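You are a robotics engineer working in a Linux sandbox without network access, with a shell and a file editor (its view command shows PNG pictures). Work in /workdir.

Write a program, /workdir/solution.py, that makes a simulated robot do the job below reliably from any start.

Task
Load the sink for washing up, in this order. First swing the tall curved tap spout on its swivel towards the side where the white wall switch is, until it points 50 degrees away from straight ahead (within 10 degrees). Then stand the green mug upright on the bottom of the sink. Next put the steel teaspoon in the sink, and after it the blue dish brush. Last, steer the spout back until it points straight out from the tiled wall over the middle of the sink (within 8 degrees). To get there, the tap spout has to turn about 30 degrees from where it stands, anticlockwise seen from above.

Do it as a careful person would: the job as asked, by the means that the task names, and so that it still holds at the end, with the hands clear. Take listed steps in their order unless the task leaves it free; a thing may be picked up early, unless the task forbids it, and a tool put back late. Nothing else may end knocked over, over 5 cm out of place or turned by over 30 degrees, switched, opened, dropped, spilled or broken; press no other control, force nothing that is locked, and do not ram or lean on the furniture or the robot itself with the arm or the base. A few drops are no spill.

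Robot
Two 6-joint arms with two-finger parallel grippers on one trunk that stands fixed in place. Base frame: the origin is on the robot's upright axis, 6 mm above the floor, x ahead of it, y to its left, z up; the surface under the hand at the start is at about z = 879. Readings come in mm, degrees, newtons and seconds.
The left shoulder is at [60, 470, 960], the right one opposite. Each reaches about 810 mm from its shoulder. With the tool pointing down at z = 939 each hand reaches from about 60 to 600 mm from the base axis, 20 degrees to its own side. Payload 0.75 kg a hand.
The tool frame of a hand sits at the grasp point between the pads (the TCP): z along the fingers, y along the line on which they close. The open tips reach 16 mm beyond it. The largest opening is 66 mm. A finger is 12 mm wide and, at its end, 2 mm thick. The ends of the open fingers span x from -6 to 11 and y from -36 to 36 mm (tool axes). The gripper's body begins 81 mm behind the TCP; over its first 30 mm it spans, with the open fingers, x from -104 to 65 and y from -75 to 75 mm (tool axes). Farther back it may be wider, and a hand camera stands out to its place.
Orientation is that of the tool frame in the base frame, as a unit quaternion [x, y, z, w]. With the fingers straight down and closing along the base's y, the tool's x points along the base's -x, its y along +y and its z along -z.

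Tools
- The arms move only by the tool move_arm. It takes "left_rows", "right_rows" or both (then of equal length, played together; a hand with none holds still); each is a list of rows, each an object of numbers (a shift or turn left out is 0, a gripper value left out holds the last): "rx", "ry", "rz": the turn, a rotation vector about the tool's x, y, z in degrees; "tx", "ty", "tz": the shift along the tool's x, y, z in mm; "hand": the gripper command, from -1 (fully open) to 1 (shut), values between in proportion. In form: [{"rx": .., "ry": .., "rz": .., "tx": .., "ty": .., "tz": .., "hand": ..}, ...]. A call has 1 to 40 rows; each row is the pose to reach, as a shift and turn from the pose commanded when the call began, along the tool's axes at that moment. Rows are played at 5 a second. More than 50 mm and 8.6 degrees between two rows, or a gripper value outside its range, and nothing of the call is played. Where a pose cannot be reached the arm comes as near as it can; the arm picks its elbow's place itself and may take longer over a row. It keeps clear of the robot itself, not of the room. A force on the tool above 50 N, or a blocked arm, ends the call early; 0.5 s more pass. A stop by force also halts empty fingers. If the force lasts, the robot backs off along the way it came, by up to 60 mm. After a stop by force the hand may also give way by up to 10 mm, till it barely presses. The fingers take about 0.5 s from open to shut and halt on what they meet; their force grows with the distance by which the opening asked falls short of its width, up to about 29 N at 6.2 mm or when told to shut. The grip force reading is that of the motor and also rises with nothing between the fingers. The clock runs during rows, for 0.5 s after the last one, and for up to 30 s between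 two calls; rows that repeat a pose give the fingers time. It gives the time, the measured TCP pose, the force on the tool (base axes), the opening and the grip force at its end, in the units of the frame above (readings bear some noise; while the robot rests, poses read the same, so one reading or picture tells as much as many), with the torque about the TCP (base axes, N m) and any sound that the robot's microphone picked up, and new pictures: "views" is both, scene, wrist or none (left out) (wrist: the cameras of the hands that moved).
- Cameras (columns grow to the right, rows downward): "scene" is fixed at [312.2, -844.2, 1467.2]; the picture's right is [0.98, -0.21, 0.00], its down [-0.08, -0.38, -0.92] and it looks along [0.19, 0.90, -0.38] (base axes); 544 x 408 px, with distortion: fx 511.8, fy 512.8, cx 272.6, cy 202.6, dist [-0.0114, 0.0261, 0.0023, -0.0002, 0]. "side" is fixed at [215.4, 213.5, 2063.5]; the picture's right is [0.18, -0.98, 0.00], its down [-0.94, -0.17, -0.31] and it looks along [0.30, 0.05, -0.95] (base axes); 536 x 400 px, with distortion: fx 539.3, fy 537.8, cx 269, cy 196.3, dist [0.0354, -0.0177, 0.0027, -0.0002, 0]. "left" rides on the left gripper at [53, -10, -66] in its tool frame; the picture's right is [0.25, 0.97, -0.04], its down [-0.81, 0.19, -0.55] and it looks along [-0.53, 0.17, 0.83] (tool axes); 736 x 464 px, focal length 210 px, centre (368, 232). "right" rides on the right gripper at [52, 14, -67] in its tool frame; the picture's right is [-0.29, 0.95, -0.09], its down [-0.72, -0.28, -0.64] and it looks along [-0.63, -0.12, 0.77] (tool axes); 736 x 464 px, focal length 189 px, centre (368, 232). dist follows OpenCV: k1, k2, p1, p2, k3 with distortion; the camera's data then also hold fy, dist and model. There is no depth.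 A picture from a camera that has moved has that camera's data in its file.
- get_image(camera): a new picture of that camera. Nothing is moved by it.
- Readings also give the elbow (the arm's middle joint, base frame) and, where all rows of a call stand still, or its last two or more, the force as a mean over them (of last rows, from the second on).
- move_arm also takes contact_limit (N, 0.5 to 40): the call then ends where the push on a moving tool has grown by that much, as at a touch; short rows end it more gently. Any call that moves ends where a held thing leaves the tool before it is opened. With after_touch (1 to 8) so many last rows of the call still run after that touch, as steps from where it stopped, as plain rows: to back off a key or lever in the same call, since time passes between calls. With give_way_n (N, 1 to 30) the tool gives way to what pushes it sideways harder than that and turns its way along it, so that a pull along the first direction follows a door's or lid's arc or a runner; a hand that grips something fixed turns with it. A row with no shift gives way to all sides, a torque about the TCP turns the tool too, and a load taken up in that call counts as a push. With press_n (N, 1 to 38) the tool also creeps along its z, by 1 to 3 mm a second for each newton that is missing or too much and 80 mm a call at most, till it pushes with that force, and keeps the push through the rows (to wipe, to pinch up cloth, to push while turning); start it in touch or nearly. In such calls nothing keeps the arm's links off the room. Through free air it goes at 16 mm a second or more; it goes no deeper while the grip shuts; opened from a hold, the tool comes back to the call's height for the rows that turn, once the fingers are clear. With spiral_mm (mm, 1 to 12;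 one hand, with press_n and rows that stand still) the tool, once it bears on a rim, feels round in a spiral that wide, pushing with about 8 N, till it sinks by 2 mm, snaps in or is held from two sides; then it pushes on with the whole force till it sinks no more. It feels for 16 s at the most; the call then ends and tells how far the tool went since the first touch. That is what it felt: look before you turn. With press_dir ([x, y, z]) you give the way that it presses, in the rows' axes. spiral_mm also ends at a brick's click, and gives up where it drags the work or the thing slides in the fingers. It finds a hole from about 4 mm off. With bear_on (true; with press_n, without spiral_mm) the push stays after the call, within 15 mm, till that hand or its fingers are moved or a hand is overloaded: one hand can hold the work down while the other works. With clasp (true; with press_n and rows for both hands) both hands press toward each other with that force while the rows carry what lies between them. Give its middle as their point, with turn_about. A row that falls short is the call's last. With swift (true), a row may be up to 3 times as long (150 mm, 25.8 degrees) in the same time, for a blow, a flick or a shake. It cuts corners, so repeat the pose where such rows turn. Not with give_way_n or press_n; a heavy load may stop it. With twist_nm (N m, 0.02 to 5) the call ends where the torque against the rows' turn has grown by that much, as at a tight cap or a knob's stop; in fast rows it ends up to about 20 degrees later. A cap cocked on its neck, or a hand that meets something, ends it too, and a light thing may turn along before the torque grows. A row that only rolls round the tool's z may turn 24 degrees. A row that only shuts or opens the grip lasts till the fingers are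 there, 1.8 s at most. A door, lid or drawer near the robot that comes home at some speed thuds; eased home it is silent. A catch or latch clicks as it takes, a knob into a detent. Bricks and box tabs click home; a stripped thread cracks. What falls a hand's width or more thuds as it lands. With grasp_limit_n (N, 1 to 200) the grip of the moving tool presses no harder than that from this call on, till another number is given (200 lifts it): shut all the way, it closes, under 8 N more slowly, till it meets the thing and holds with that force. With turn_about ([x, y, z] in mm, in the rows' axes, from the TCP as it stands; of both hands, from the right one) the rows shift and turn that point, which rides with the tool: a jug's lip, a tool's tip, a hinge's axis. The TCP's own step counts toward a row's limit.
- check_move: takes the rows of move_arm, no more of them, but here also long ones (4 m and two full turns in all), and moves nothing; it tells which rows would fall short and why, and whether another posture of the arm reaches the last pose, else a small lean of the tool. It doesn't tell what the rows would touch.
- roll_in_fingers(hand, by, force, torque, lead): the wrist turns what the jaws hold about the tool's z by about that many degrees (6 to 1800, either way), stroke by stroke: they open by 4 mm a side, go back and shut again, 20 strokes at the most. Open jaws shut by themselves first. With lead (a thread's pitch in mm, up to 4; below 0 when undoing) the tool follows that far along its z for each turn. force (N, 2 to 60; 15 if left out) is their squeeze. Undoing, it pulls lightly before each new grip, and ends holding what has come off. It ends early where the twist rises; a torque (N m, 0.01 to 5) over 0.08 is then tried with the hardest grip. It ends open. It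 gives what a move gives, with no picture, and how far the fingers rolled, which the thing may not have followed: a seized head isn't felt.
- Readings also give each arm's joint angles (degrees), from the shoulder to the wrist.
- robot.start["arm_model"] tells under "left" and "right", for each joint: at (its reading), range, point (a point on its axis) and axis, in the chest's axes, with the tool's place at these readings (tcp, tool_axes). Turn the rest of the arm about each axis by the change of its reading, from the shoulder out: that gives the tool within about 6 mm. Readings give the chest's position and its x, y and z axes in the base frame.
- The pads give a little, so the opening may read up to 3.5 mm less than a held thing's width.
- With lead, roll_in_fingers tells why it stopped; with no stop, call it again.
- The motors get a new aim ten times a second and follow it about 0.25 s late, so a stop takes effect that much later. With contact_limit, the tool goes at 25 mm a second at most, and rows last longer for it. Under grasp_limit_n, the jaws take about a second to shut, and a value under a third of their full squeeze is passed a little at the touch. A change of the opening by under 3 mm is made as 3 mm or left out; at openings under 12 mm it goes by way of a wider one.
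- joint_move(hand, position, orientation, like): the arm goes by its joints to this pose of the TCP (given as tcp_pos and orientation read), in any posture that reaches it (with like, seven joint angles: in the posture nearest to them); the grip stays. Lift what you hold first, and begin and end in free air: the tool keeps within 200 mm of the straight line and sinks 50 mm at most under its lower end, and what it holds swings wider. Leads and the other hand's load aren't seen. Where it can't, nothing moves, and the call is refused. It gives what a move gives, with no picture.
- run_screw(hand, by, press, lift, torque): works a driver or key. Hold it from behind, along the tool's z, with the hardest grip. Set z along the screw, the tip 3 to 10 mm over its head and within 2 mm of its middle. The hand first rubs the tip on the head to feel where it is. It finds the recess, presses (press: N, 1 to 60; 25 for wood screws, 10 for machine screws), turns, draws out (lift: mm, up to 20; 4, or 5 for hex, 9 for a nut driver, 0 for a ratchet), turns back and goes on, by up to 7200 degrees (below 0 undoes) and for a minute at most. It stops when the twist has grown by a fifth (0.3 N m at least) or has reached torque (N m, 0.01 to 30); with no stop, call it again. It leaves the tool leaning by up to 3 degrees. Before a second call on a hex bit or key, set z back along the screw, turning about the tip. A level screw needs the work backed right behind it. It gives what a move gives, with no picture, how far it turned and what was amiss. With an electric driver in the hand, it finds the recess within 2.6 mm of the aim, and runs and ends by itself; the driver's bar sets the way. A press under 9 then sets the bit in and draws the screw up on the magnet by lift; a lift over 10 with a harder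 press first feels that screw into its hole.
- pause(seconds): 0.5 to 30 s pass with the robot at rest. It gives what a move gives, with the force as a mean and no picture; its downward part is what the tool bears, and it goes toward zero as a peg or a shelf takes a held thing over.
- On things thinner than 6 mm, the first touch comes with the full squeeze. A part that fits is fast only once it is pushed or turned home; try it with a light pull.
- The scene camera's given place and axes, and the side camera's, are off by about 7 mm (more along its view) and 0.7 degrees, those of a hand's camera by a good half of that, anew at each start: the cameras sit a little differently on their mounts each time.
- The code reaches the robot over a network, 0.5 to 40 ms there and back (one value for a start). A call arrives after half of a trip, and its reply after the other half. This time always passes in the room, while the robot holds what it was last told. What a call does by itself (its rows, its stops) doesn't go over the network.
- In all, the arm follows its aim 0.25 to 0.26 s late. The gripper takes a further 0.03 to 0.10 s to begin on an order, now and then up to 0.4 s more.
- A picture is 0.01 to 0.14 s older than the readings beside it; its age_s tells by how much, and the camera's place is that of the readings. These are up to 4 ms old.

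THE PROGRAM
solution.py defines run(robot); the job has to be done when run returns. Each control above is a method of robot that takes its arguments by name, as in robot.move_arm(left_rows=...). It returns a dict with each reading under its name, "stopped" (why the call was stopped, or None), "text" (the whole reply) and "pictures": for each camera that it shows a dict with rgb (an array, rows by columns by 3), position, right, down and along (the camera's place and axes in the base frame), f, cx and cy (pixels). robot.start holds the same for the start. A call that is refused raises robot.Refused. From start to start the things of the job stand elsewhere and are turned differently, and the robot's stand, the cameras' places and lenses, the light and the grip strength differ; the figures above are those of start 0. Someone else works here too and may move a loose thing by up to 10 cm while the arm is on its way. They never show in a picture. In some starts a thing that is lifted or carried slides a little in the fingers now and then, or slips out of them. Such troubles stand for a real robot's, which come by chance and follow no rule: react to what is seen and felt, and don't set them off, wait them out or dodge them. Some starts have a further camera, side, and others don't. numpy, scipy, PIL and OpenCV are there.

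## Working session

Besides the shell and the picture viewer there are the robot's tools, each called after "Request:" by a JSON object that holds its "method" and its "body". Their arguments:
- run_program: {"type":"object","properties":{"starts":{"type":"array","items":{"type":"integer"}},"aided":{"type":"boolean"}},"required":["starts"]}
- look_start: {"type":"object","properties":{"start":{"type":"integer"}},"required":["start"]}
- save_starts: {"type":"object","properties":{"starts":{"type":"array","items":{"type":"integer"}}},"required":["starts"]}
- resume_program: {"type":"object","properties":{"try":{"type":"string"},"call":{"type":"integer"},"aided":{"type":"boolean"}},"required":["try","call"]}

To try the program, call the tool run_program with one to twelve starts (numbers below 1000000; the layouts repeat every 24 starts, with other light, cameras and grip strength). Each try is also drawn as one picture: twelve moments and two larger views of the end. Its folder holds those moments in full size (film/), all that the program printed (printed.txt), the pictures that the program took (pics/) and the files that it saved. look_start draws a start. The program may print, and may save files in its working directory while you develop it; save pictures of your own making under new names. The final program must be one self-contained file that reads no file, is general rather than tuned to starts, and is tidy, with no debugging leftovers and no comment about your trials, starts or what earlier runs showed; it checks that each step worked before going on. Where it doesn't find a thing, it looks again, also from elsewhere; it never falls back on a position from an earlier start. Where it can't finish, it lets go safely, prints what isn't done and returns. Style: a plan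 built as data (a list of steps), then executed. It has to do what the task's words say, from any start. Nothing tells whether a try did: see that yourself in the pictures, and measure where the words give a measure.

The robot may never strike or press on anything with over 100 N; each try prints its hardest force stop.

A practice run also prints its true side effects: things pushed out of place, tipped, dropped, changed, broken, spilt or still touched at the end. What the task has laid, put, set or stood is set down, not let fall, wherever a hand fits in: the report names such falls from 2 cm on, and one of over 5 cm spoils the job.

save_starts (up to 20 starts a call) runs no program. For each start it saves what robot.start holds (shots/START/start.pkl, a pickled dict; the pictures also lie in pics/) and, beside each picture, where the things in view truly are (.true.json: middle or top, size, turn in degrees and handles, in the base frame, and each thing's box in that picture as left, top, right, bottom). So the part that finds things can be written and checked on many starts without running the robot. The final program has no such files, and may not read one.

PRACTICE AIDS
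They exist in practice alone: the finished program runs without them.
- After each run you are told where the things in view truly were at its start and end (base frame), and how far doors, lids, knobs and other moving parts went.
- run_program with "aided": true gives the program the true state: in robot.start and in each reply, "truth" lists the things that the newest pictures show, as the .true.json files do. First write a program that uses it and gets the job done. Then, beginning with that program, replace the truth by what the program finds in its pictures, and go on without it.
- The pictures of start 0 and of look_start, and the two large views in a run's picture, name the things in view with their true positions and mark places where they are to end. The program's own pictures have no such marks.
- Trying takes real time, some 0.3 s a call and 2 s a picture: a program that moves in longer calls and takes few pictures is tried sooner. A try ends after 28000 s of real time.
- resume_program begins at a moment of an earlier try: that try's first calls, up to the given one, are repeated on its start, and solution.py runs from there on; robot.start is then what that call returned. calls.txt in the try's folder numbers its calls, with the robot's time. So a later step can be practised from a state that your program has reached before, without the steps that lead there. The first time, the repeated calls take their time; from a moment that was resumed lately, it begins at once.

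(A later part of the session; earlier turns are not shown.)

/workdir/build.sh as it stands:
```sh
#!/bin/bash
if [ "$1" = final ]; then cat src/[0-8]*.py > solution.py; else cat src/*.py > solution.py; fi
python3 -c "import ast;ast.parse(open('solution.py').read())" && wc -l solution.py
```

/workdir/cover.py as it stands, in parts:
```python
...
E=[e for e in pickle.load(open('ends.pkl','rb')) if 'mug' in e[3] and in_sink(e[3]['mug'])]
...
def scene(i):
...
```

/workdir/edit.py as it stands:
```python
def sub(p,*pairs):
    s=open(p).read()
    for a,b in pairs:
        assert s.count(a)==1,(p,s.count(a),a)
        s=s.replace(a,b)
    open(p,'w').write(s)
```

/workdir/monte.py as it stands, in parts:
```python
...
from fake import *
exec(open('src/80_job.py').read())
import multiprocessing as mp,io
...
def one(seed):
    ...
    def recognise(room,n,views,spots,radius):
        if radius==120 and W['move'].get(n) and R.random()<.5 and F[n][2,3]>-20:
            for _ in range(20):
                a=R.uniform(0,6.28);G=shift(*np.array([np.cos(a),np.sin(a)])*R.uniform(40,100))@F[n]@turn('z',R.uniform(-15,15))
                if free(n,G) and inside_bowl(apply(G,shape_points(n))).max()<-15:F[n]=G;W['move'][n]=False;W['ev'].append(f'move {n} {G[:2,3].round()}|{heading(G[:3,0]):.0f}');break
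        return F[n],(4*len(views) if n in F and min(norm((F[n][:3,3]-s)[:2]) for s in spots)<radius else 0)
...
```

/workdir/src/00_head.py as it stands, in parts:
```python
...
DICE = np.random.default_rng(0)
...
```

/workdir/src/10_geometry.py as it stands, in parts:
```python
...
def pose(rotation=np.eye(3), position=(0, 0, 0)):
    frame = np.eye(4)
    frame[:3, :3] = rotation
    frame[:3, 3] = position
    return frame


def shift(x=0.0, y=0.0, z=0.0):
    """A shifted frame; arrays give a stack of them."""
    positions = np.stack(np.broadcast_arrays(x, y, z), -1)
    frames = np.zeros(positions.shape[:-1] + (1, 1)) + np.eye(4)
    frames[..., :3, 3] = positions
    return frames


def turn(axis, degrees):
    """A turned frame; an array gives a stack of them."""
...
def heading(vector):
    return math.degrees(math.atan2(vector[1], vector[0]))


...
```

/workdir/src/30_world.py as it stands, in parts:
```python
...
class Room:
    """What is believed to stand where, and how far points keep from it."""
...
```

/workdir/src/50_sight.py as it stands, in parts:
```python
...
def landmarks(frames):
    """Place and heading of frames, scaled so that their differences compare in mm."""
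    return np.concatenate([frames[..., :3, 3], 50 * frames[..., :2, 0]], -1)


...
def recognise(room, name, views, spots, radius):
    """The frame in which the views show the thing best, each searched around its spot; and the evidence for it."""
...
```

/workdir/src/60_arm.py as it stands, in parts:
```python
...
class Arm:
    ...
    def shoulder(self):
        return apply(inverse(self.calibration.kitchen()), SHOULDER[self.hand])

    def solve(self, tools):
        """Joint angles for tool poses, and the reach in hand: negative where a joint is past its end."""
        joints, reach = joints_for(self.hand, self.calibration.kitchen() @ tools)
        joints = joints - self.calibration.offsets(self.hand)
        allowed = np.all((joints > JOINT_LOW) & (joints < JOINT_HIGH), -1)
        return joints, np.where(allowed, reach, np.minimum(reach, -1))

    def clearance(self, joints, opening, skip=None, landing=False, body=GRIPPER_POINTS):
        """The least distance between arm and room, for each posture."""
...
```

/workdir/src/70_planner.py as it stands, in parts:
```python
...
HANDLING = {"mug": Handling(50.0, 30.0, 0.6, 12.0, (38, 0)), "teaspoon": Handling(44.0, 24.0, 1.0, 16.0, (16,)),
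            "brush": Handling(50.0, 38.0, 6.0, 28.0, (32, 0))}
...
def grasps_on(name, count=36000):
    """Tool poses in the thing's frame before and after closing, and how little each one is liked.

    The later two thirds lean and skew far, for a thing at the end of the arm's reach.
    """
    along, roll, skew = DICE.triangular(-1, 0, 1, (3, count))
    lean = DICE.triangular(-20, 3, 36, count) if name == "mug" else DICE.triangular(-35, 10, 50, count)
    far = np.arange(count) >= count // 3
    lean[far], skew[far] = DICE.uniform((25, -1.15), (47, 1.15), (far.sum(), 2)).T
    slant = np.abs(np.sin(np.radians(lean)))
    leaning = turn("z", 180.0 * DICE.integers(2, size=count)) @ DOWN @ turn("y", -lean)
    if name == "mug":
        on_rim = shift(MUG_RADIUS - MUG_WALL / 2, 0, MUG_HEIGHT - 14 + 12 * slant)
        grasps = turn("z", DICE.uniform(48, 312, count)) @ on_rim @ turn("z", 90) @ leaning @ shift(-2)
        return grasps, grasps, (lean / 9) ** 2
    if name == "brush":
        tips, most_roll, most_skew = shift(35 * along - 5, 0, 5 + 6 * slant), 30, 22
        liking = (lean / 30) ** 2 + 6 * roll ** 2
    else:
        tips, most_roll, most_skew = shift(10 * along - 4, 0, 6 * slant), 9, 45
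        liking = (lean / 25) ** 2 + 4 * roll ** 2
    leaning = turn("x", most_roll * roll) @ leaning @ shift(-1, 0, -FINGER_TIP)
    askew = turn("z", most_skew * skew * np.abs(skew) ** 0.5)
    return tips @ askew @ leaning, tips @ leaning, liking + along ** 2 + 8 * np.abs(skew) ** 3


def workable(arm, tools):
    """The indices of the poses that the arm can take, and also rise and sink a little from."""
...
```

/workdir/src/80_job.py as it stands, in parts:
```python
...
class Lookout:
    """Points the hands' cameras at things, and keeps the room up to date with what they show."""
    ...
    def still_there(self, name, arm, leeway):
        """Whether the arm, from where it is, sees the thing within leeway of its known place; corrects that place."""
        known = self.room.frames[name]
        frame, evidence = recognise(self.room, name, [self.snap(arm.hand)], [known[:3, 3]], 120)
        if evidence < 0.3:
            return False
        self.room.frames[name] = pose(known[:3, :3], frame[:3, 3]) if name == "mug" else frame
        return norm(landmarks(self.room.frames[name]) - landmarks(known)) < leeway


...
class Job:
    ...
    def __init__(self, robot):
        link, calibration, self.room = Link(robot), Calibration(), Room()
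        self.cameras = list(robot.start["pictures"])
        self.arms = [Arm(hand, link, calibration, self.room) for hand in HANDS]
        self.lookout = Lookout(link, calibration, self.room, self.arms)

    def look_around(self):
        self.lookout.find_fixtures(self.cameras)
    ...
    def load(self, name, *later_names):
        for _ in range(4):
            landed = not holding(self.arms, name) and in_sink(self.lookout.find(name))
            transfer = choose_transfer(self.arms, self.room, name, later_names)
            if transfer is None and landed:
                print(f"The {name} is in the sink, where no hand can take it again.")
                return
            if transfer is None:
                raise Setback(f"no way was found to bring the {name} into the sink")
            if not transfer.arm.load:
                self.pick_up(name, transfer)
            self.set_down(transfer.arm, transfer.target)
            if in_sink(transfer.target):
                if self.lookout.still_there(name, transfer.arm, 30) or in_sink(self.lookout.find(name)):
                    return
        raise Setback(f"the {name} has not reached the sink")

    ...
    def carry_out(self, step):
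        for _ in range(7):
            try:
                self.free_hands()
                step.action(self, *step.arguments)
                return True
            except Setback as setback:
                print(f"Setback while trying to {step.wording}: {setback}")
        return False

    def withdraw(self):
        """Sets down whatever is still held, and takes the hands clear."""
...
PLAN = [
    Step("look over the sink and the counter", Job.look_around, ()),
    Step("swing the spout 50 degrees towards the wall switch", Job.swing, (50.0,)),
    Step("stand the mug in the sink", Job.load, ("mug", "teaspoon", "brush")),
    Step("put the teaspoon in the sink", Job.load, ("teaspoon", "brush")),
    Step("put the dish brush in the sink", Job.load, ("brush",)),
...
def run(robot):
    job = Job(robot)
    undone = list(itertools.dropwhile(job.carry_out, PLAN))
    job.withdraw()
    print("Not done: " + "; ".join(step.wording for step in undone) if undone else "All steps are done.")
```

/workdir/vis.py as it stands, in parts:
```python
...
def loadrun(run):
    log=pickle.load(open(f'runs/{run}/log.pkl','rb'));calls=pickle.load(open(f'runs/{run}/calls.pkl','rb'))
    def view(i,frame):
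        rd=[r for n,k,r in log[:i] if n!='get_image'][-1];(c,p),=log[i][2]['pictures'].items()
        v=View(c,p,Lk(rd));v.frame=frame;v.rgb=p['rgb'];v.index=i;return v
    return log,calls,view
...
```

```bash
cd /workdir && sed -n '/^12[0-9] /,/^190 /p' runs/018_start95/dbg.txt | cut -c1-150 | head -50; cat vis.py; python3 vis.py 018_start95:135:teaspoon 018_start95:141:teaspoon
```

```text
120 t311 see mug ['r120:210'] (-62,110,-170|126) ev 2.3 err [ 1.4 -2.5  0.   0.3] 0.4s
124 t322 see teaspoon ['l124:241'] (-35,380,0|-80) ev 3.3 err [-0.2 -0.8  0.   0.2] 0.6s
128 t334 see teaspoon ['l124:240', 'r128:341'] (-37,380,0|-80) ev 6.6 err [-1.4 -0.4  0.   0.2] 1.1s
128 t334 plan teaspoon left (-275,111,0|-79) lean 18 cost 3.7 1.7s
132 t349 see teaspoon ['l132:158'] (-35,380,0|-81) ev 2.8 err [ 0.1 -0.8  0.  -0.3] 0.3s
133 t351 open_to left 44.0 tcp [-47.2 409.2  82.1] err [ 0.  -0.1  3.3] w 44.0
135 t353 see teaspoon ['l135:213'] (39,277,0|3) ev 2.6 err [  74.2 -103.1    0.    83.5] 0.3s
136 t354 open_to left 44.0 tcp [-35.6 388.9  35.1] err [ 2.3 -1.2  1.9] w 44.0
139 t359 open_to left 66.0 tcp [-48.  392.1  81.1] err [-0.6 -1.5 -1.2] w 66.0
141 t361 see teaspoon ['l141:189'] (-38,380,0|-80) ev 1.3 err [-2.6 -0.5  0.   0.8] 0.5s
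143 t367 see teaspoon ['l141:189', 'l143:270'] (-37,380,0|-80) ev 4.4 err [-1.8 -0.3  0.   0.2] 1.0s
143 t367 plan teaspoon left (-275,81,0|-81) lean 20 cost 3.6 1.7s
145 t373 see teaspoon ['l145:155'] (-36,381,0|-80) ev 2.7 err [-0.5  0.4  0.   0.2] 0.4s
146 t374 open_to left 44.0 tcp [-47.  408.1  77.5] err [-0.1  0.9 -1. ] w 44.0
148 t377 see teaspoon ['l148:212'] (37,278,0|3) ev 2.7 err [  72.5 -102.4    0.    84. ] 0.3s
149 t378 open_to left 44.0 tcp [-37.6 386.9  37. ] err [ 0.2 -0.7  3.7] w 44.0
152 t382 open_to left 66.0 tcp [-46.5 388.9  79. ] err [-0.8 -1.6 -3.3] w 66.0
154 t384 see teaspoon ['l154:199'] (-37,380,0|-80) ev 1.3 err [-1.4  0.1  0.   0.2] 0.5s
156 t389 see teaspoon ['l154:199', 'l156:249'] (-37,380,0|-80) ev 4.1 err [-1.6 -0.6  0.   0.2] 1.1s
159 t399 see teaspoon ['l154:199', 'l156:249', 'l159:377'] (-37,380,0|-80) ev 6.6 err [-1.7 -0.   0.   0.2] 1.5s
159 t399 plan teaspoon left (-272,88,0|-74) lean 20 cost 3.7 1.6s
161 t409 see teaspoon ['l161:158'] (-35,380,0|-80) ev 3.0 err [-0.2 -0.4  0.   0.2] 0.3s
162 t411 open_to left 44.0 tcp [-48.6 410.2  78.6] err [-0.9  0.1 -0. ] w 44.0
164 t413 see teaspoon ['l164:213'] (36,277,0|4) ev 2.7 err [  70.8 -103.5    0.    84.6] 0.3s
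165 t414 open_to left 44.0 tcp [-36.3 388.2  36.8] err [ 1.8 -1.2  3.5] w 44.0
168 t418 open_to left 66.0 tcp [-45.5 391.   82. ] err [-0.7 -0.9 -0.3] w 66.0
170 t421 see teaspoon ['l170:202'] (-36,381,0|-82) ev 1.5 err [-0.6  0.7  0.  -0.9] 0.5s
172 t426 see teaspoon ['l170:385', 'l172:528'] (176,149,0|-97) ev 2.1 err [ 211.4 -231.8    0.   -16.1] 1.0s
175 t438 see teaspoon ['l175:356'] (-37,382,0|-80) ev 3.7 err [-1.7  1.9  0.   0.8] 0.5s
177 t442 see teaspoon ['l175:356', 'l177:376'] (-38,381,0|-79) ev 5.5 err [-3.   0.6  0.   1.9] 1.0s
177 t442 plan teaspoon left (-271,74,0|-90) lean 19 cost 1.7 1.6s
179 t450 see teaspoon ['l179:158'] (-36,381,0|-81) ev 3.2 err [-0.3  0.4  0.  -0.3] 0.3s
180 t451 open_to left 44.0 tcp [-48.7 408.   80.7] err [1.  0.2 1.8] w 44.0
182 t453 see teaspoon ['l182:108'] (-35,380,0|-80) ev 2.4 err [ 0.7 -0.   0.   0.8] 0.3s
185 t458 touch_down left 45 tcp [-36.5 388.   15.4] err [0. 0. 0.] w 44.8
188 t464 rise left 28 tcp [-37.5 385.4  48.1] err [ 0.1 -0.8  5.3] w 7.8
192 t473 touch_down left 60 tcp [-272.    80.7   14.2] err [0. 0. 0.] w 7.8
193 t475 open_to left 24.0 tcp [-271.8   80.3   15.9] err [ 0.2 -0.4  1.7] w 23.8
196 t480 open_to left 66.0 tcp [-272.    81.2   77.8] err [-0.   0.5  3.6] w 66.0
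200 t492 see teaspoon ['r200:248'] (-276,74,0|-91) ev 4.2 err [-0.3 -0.   0.   0.1] 0.4s
204 t504 see teaspoon ['r200:248', 'l204:342'] (-276,74,0|-91) ev 5.4 err [-0.3 -0.   0.  -0.5] 1.0s
204 t504 plan teaspoon right (-76,-100,-170|-141) lean 3 cost 0.4 1.7s
208 t518 see teaspoon ['r208:162'] (-277,74,0|-90) ev 4.3 err [-0.8 -0.1  0.   0.7] 0.3s
209 t520 open_to right 44.0 tcp [-272.3   82.9   82.3] err [0.3 0.8 1.1] w 43.6
211 t521 see teaspoon ['r211:115'] (-275,73,0|-90) ev 4.0 err [ 0.6 -0.7  0.   0.7] 0.3s
214 t526 touch_down right 45 tcp [-275.9   80.9   12.7] err [0. 0. 0.] w 43.2
217 t532 rise right 28 tcp [-272.9   82.4   44.6] err [0.6 2.1 4.6] w 7.6
221 t543 touch_down right 60 tcp [ -68.4  -97.9 -155.8] err [0. 0. 0.] w 7.6
222 t544 open_to right 24.0 tcp [ -72.   -92.6 -155.7] err [-3.6  5.3  0.1] w 21.8
225 t548 open_to right 66.0 tcp [-64.9 -99.9 -94.4] err [ 3.5 -1.9  1.4] w 66.0
from fake import *
def loadrun(run):
    log=pickle.load(open(f'runs/{run}/log.pkl','rb'));calls=pickle.load(open(f'runs/{run}/calls.pkl','rb'))
    def view(i,frame):
        rd=[r for n,k,r in log[:i] if n!='get_image'][-1];(c,p),=log[i][2]['pictures'].items()
        v=View(c,p,Lk(rd));v.frame=frame;v.rgb=p['rgb'];v.index=i;return v
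    return log,calls,view
def draw(v,name,frames,scale=2):
    im=cv2.resize(np.ascontiguousarray(v.rgb[...,::-1]),None,fx=scale,fy=scale,interpolation=cv2.INTER_CUBIC)
    for F,col in zip(frames,((0,255,0),(255,0,255))):
        eye=apply(inverse(F),v.frame[:3,3])
        for w,r in LOOKS[name].parts:
            n=unit(np.cross(r[:,3:6],r[:,:3]-eye));P=apply(F,r[:,:3]+n*r[:,6:]);px=v.project(P)[0]
            for p,s in zip(px,v.sees(P,px)):cv2.circle(im,tuple((p*scale+.5).astype(int)),1,col if s else (0,0,255),-1)
    return im
if __name__=='__main__':
    ims=[];lab=[]
    for a in sys.argv[1:]:
        run,i,name=a.split(':');log,calls,view=loadrun(run)
        c=[c for c in calls if c['name']==name and int(i) in dict(c['views'])][0];v=view(int(i),dict(c['views'])[int(i)])
        ims.append(draw(v,name,[c['F'][name],c['out'][0]])[:720,236:1236]);lab.append(a)
    mont(ims,'v/m.jpg',min(3,len(ims)) if len(ims)!=4 else 2,w=min(1800,900*len(ims)) if len(ims)!=4 else 1500,labels=lab)
```

View /workdir/v/m.jpg

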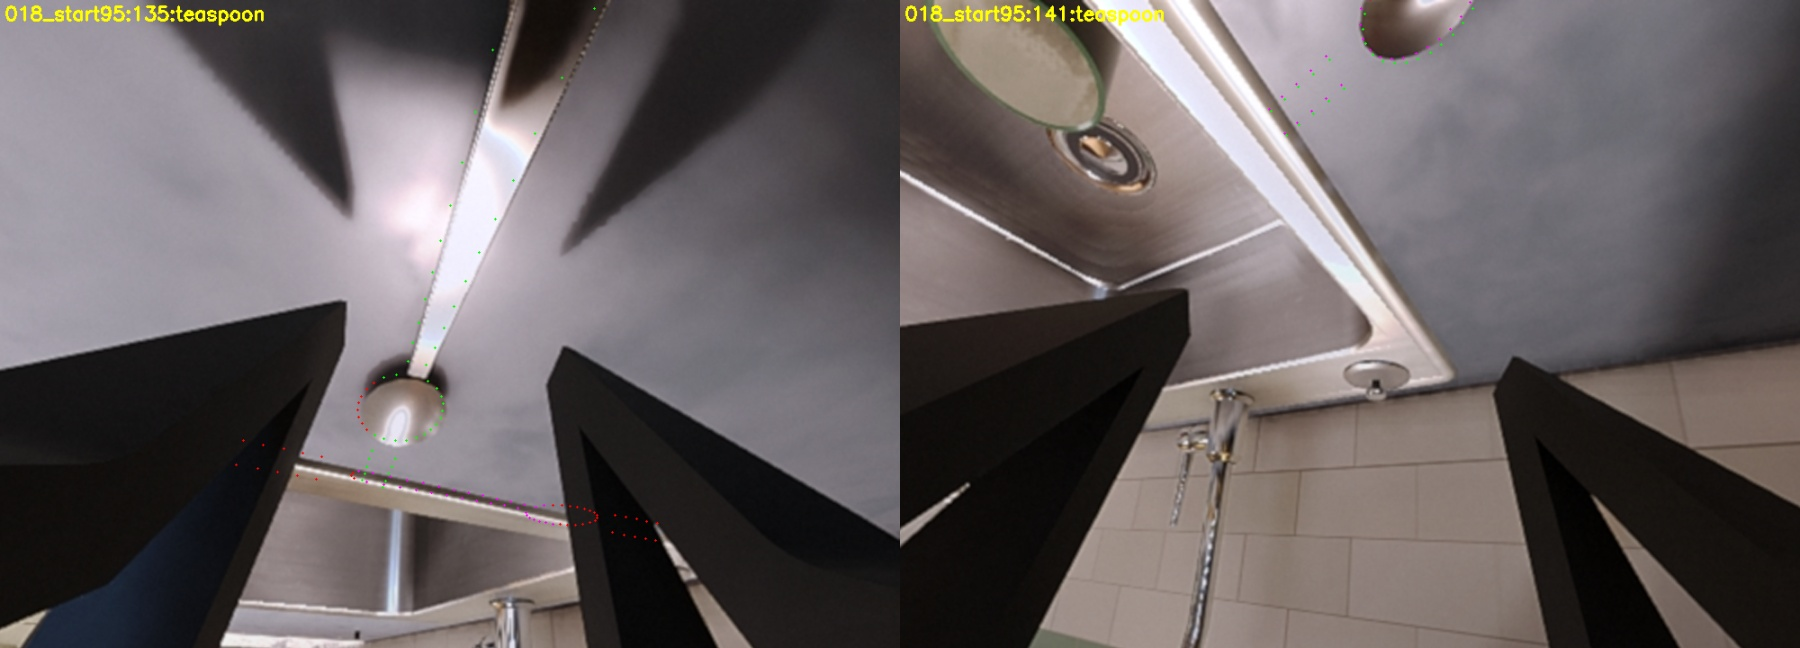

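```bash
cd /workdir && cat redo2.py; cat > t.py <<'E'
from vis import *
import multiprocessing as mp
cv2.setNumThreads(1)
def one(run):
    log,calls,view=loadrun(run);out=[];R=np.random.default_rng(1)
    for c in calls:
        n=c['name']
        if c['radius']!=120 or n not in c['F']:continue
        v=view(*c['views'][0]);room=Room();room.frames=dict(c['frames']);known=room.frames[n]
        if norm(known[:3,3]-c['F'][n][:3,3])>15:continue
        f,e=recognise(room,n,[v],[known[:3,3]],18)
        a=R.uniform(0,6.28);G=shift(*np.array([np.cos(a),np.sin(a)])*R.uniform(25,60))@known@turn('z',R.uniform(-15,15));room.frames[n]=G
        g,e2=recognise(room,n,[v],[G[:3,3]],18)
        if n=='mug':g=pose(G[:3,:3],g[:3,3])
        out.append((n,e,e2,norm(landmarks(g)-landmarks(G))<12))
    return out
with mp.Pool(2,maxtasksperchild=1) as p:r=sum(p.map(one,[x[5:-8] for x in sorted(glob.glob('runs/01[6-8]*/log.pkl'))],1),[])
for n in HANDLING:
    print(n,len([x for x in r if x[0]==n]),'true',np.sort([x[1] for x in r if x[0]==n])[:14],'fake',np.sort([x[2] for x in r if x[0]==n and x[3]])[-12:])
E
time python3 t.py
```

```text
"""redo2.py pattern name kinds: like redo, several kinds at once, two processes"""
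from vis import *
import fake,multiprocessing as mp
cv2.setNumThreads(1)
pat,name=sys.argv[1:3];kinds=sys.argv[3:]
_rf=resting_frames
def one(run):
    R=[];log,calls,view=loadrun(run[5:-8])
    for c in calls:
        k='glance' if c['radius']==120 else 'survey' if c['radius']==240 else 'find%d'%len(c['views'])
        if k=='survey' and len(c['views'])<4 or c['name']!=name or k not in kinds or name not in c['F']:continue
        room=Room();room.frames=dict(c['frames']);V=[view(*x) for x in c['views']];F=c['F'][name]
        room.frames={n:f for n,f in room.frames.items() if n not in c['F'] or norm(f[:2,3]-c['F'][n][:2,3])<130}
        fake.resting_frames=_rf;f,e=recognise(room,name,V,c['spots'],c['radius'])
        def resting_frames(*a):
            G=_rf(*a);return G[norm(G[:,:2,3]-F[:2,3],axis=1)>(100 if k=='glance' else 150)]
        fake.resting_frames=resting_frames
        d=step_between(F,f)
        if norm(d[:2])>100:g,e2,e=f,e,np.nan
        else:
            try:g,e2=recognise(room,name,V,c['spots'],c['radius'])
            except Exception:g,e2=f,-9
        R.append((kinds.index(k),int(run[5:8]),int(run[14:-8]),c['views'][-1][0],norm(d[:3]),d[5],e,e2,*g[:3,3]))
    return R
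with mp.Pool(2) as p:A=np.array(sum(p.map(one,sorted(glob.glob(f'runs/{pat}/calls.pkl')) and [f[:-9]+'log.pkl' for f in sorted(glob.glob(f'runs/{pat}/calls.pkl'))],1),[]))
for i,k in enumerate(kinds):
    R=A[A[:,0]==i,1:];ok=np.isfinite(R[:,5])
    if not len(R):continue
    print(name,k,len(R),'missed',(~ok).sum(),*(('err',np.percentile(R[ok,3],[50,90,100]),'true',np.percentile(R[ok,5],[0,10,50])) if ok.any() else ()),'false',np.percentile(R[:,6],[50,90,100]))
    print(' weakest true',*R[np.argsort(R[:,5])[:3],:6]);print(' top false',*R[np.argsort(-R[:,6])[:3]][:,[0,1,2,6,7,8,9]])
mug 139 true [0.6 1.  1.  1.1 1.2 1.6 1.7 1.7 1.7 1.8 1.8 1.8 1.8 1.8] fake [-1.8 -1.8 -1.7 -1.4 -1.4 -1.2 -1.2 -0.8 -0.1  0.   0.   0.2]
teaspoon 125 true [1.6 1.6 1.8 1.8 1.9 1.9 2.  2.1 2.1 2.2 2.2 2.2 2.2 2.3] fake [-1.2 -0.2 -0.1 -0. ]
brush 108 true [2.  2.3 2.4 2.5 2.5 2.5 2.7 2.8 2.8 2.9 2.9 2.9 2.9 3. ] fake [-0.5 -0.3  0.3  2.3  2.7]
real	1m18.485s
user	2m23.542s
sys	0m6.152s
```

```bash
cd /workdir && sed -i 's/radius==120/radius==60/' monte.py && sed -i "s/c\['radius'\]==120/c['radius']<=120/" redo2.py && python3 - <<'E'
from edit import sub
sub('src/80_job.py',("[known[:3, 3]], 120)","[known[:3, 3]], 60)"),
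("""                print(f"The {name} is in the sink, where no hand can take it again.")
""","""                self.undone.append(f"set down the {name}, which fell into the sink out of reach")
"""),
("""        self.lookout = Lookout(link, calibration, self.room, self.arms)
""","""        self.lookout = Lookout(link, calibration, self.room, self.arms)
        self.undone = []
"""),
("for _ in range(7):","for _ in range(9):"),
("""    undone = list(itertools.dropwhile(job.carry_out, PLAN))
    job.withdraw()
    print("Not done: " + "; ".join(step.wording for step in undone) if undone else "All steps are done.")""",
"""    remaining = [step.wording for step in itertools.dropwhile(job.carry_out, PLAN)]
    job.withdraw()
    undone = job.undone + remaining
    print("Not done: " + "; ".join(undone) if undone else "All steps are done.")"""))
sub('src/70_planner.py',("""    else:
        tips, most_roll, most_skew = shift(10 * along - 4, 0, 6 * slant), 9, 45
""","""    else:
        along[count // 6::2] -= DICE.uniform(0, 4.5, count)[count // 6::2]
        tips, most_roll, most_skew = shift(10 * along - 4, 0, 6 * slant), 9, 45
"""))
E
python3 cover.py teaspoon 'pass'
```

```text
ok, mug in way, wall, reach [162   9  12  17]
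2 [(36, 155, 141), (-83, 78, -10), (-112, 145, 51), (-90, 141, -34), (-124, 36, -63), (-129, 128, -92), (-60, 200, -178), (-144, -100, 80), (70, 140, -28), (69, 185, -14), (59, 154, -35), (-88, 148, -152)]
3 [(40, 129, -174), (56, 149, -68), (88, 121, 44), (58, 189, -168), (36, 140, -163), (76, -2, 135), (81, 101, 165), (13, 150, 150), (76, 148, 26), (79, 97, -65), (70, 144, -176), (84, 5, 130), (80, 114, -33), (75, 136, 179), (87, 118, -132), (69, 100, 136), (75, 151, 43)]
```

```bash
cd /workdir && cat > t.py <<'E'
import sys;sys.argv=['','teaspoon','pass']
from cover import *
for i in range(200):
    room,arms=scene(i);G=room.frames[name]
    if G[0,3]>0:continue
    if (round(G[0,3]),round(G[1,3])) not in [(-83, 78), (-112, 145), (-90, 141), (-124, 36), (-129, 128), (-60, 200), (-144, -100), (-88, 148)]:continue
    print(E[i%len(E)][0],G[:3,3],round(heading(G[:3,0])));room.frames.pop('mug')
    for a in arms:
        g=G@grasps_on(name)[0];w=workable(a,g)
        print('  ',a.hand,a.shoulder(),round(norm((a.shoulder()-G[:3,3])[:2])),len(w),end=' ')
        if len(w):
            w=w[:3000];q=a.solve(g[w])[0];c=a.clearance(q,44,name,True);b=c.argmax();print('clear',round(c[b]),q[b],'lean',round(math.degrees(math.acos(-g[w[b]][2,2]))),end='')
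        print()
E
python3 t.py
```

```text
018_start91 [ -82.7   78.4 -170. ] -10
   left [-526.7  543.2   75.9] 643 8616 clear 5 [-46.4  67.7  41.    2.1  54.5 -28.4] lean 17
   right [-530.7 -396.7   75.9] 653 3916 clear -6 [48.3 66.5 44.1 -4.8 49.7 28.2] lean 20
016_start82 [-111.9  145.2 -170. ] 51
   left [-563.5  582.1   82.9] 628 2865 clear -19 [-42.   67.5  42.5 -10.4  58.   53.8] lean 15
   right [-543.5 -357.6   82.9] 663 8945 clear -14 [ 38.9  66.6  53.3  48.3  41.4 -82.3] lean 41
016_start77 [ -90.4  140.6 -170. ] -34
   left [-572.5  545.7   83.9] 630 9841 clear -6 [-46.   67.7  41.8   5.3  60.3 -49.9] lean 11
   right [-500.4 -391.5   83.9] 672 189 clear 8 [ 39.3  67.3  53.3  51.5  37.2 -85.4] lean 43
018_start84 [-124.2   36.1 -170. ] -63
   left [-479.7  668.    81.9] 725 1105 clear -41 [-45.   67.3  54.  -55.8  34.7  81.4] lean 45
   right [-591.9 -265.3   81.9] 556 19834 clear 6 [  26.3   67.6   49.4   38.1   75.4 -111.4] lean 38
016_start82 [-128.6  128.  -170. ] -92
   left [-563.5  582.1   82.9] 629 8156 clear -23 [-40.2  67.6  44.4 -24.9  58.1  63.2] lean 24
   right [-543.5 -357.6   82.9] 639 6695 clear -13 [ 36.2  67.5  52.9  52.9  51.  -90.1] lean 44
018_start91 [ -59.6  200.3 -170. ] -178
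   left [-526.7  543.2   75.9] 579 12354 clear -15 [ -48.6   65.5   52.6   42.    66.1 -107.8] lean 38
   right [-530.7 -396.7   75.9] 760 0 
015_start56 [-144.1 -100.3 -170. ] 80
   left [-513.8  627.3   64.9] 816 0 
   right [-497.8 -312.5   64.9] 412 22496 clear -8 [32.3 50.3 77.4 -3.7 77.2 -6.2] lean 25
015_start60 [ -87.5  148.1 -170. ] -152
   left [-479.7  668.    81.9] 651 1286 clear -21 [-51.7  67.2  46.1  24.8  48.3 -63.9] lean 28
   right [-591.9 -265.3   81.9] 652 7312 clear 5 [ 40.2  67.5  49.5  32.7  33.6 -47.5] lean 38
```

```bash
cd /workdir && python3 - <<'E'
from edit import sub
sub('src/70_planner.py',("        along[count // 6::2] -= DICE.uniform(0, 4.5, count)[count // 6::2]\n","        along -= far * np.maximum(DICE.uniform(-4.5, 4.5, count), 0)\n"),
("The later two thirds lean and skew far, for a thing at the end of the arm's reach.","The later two thirds lean, skew or stray far, for a thing at the end of the arm's reach."))
E
python3 cover.py teaspoon 'pass' | head -1; python3 reach_test.py teaspoon 700 740 770; ./build.sh final; python3 lint.py; wc -l solution.py
```

```text
ok, mug in way, wall, reach [163   8  13  16]
700: 31/1/1 r13 | 32/-1/13 r13 | 35/-3/27 r8 | 39/-1/54 r7 | 36/4/-30 r8 | 34/2/-13 r13 | 
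740: 40/1/0 r9 | 41/0/22 r8 | 44/-0/41 r7 |   --  | 44/3/-47 r7 | 44/0/-19 r9 | 
770: 44/-1/-4 r7 | 45/-2/25 r8 | 45/0/55 r8 |   --  |   --  |   --  | 
1469 solution.py
1469 solution.py
```

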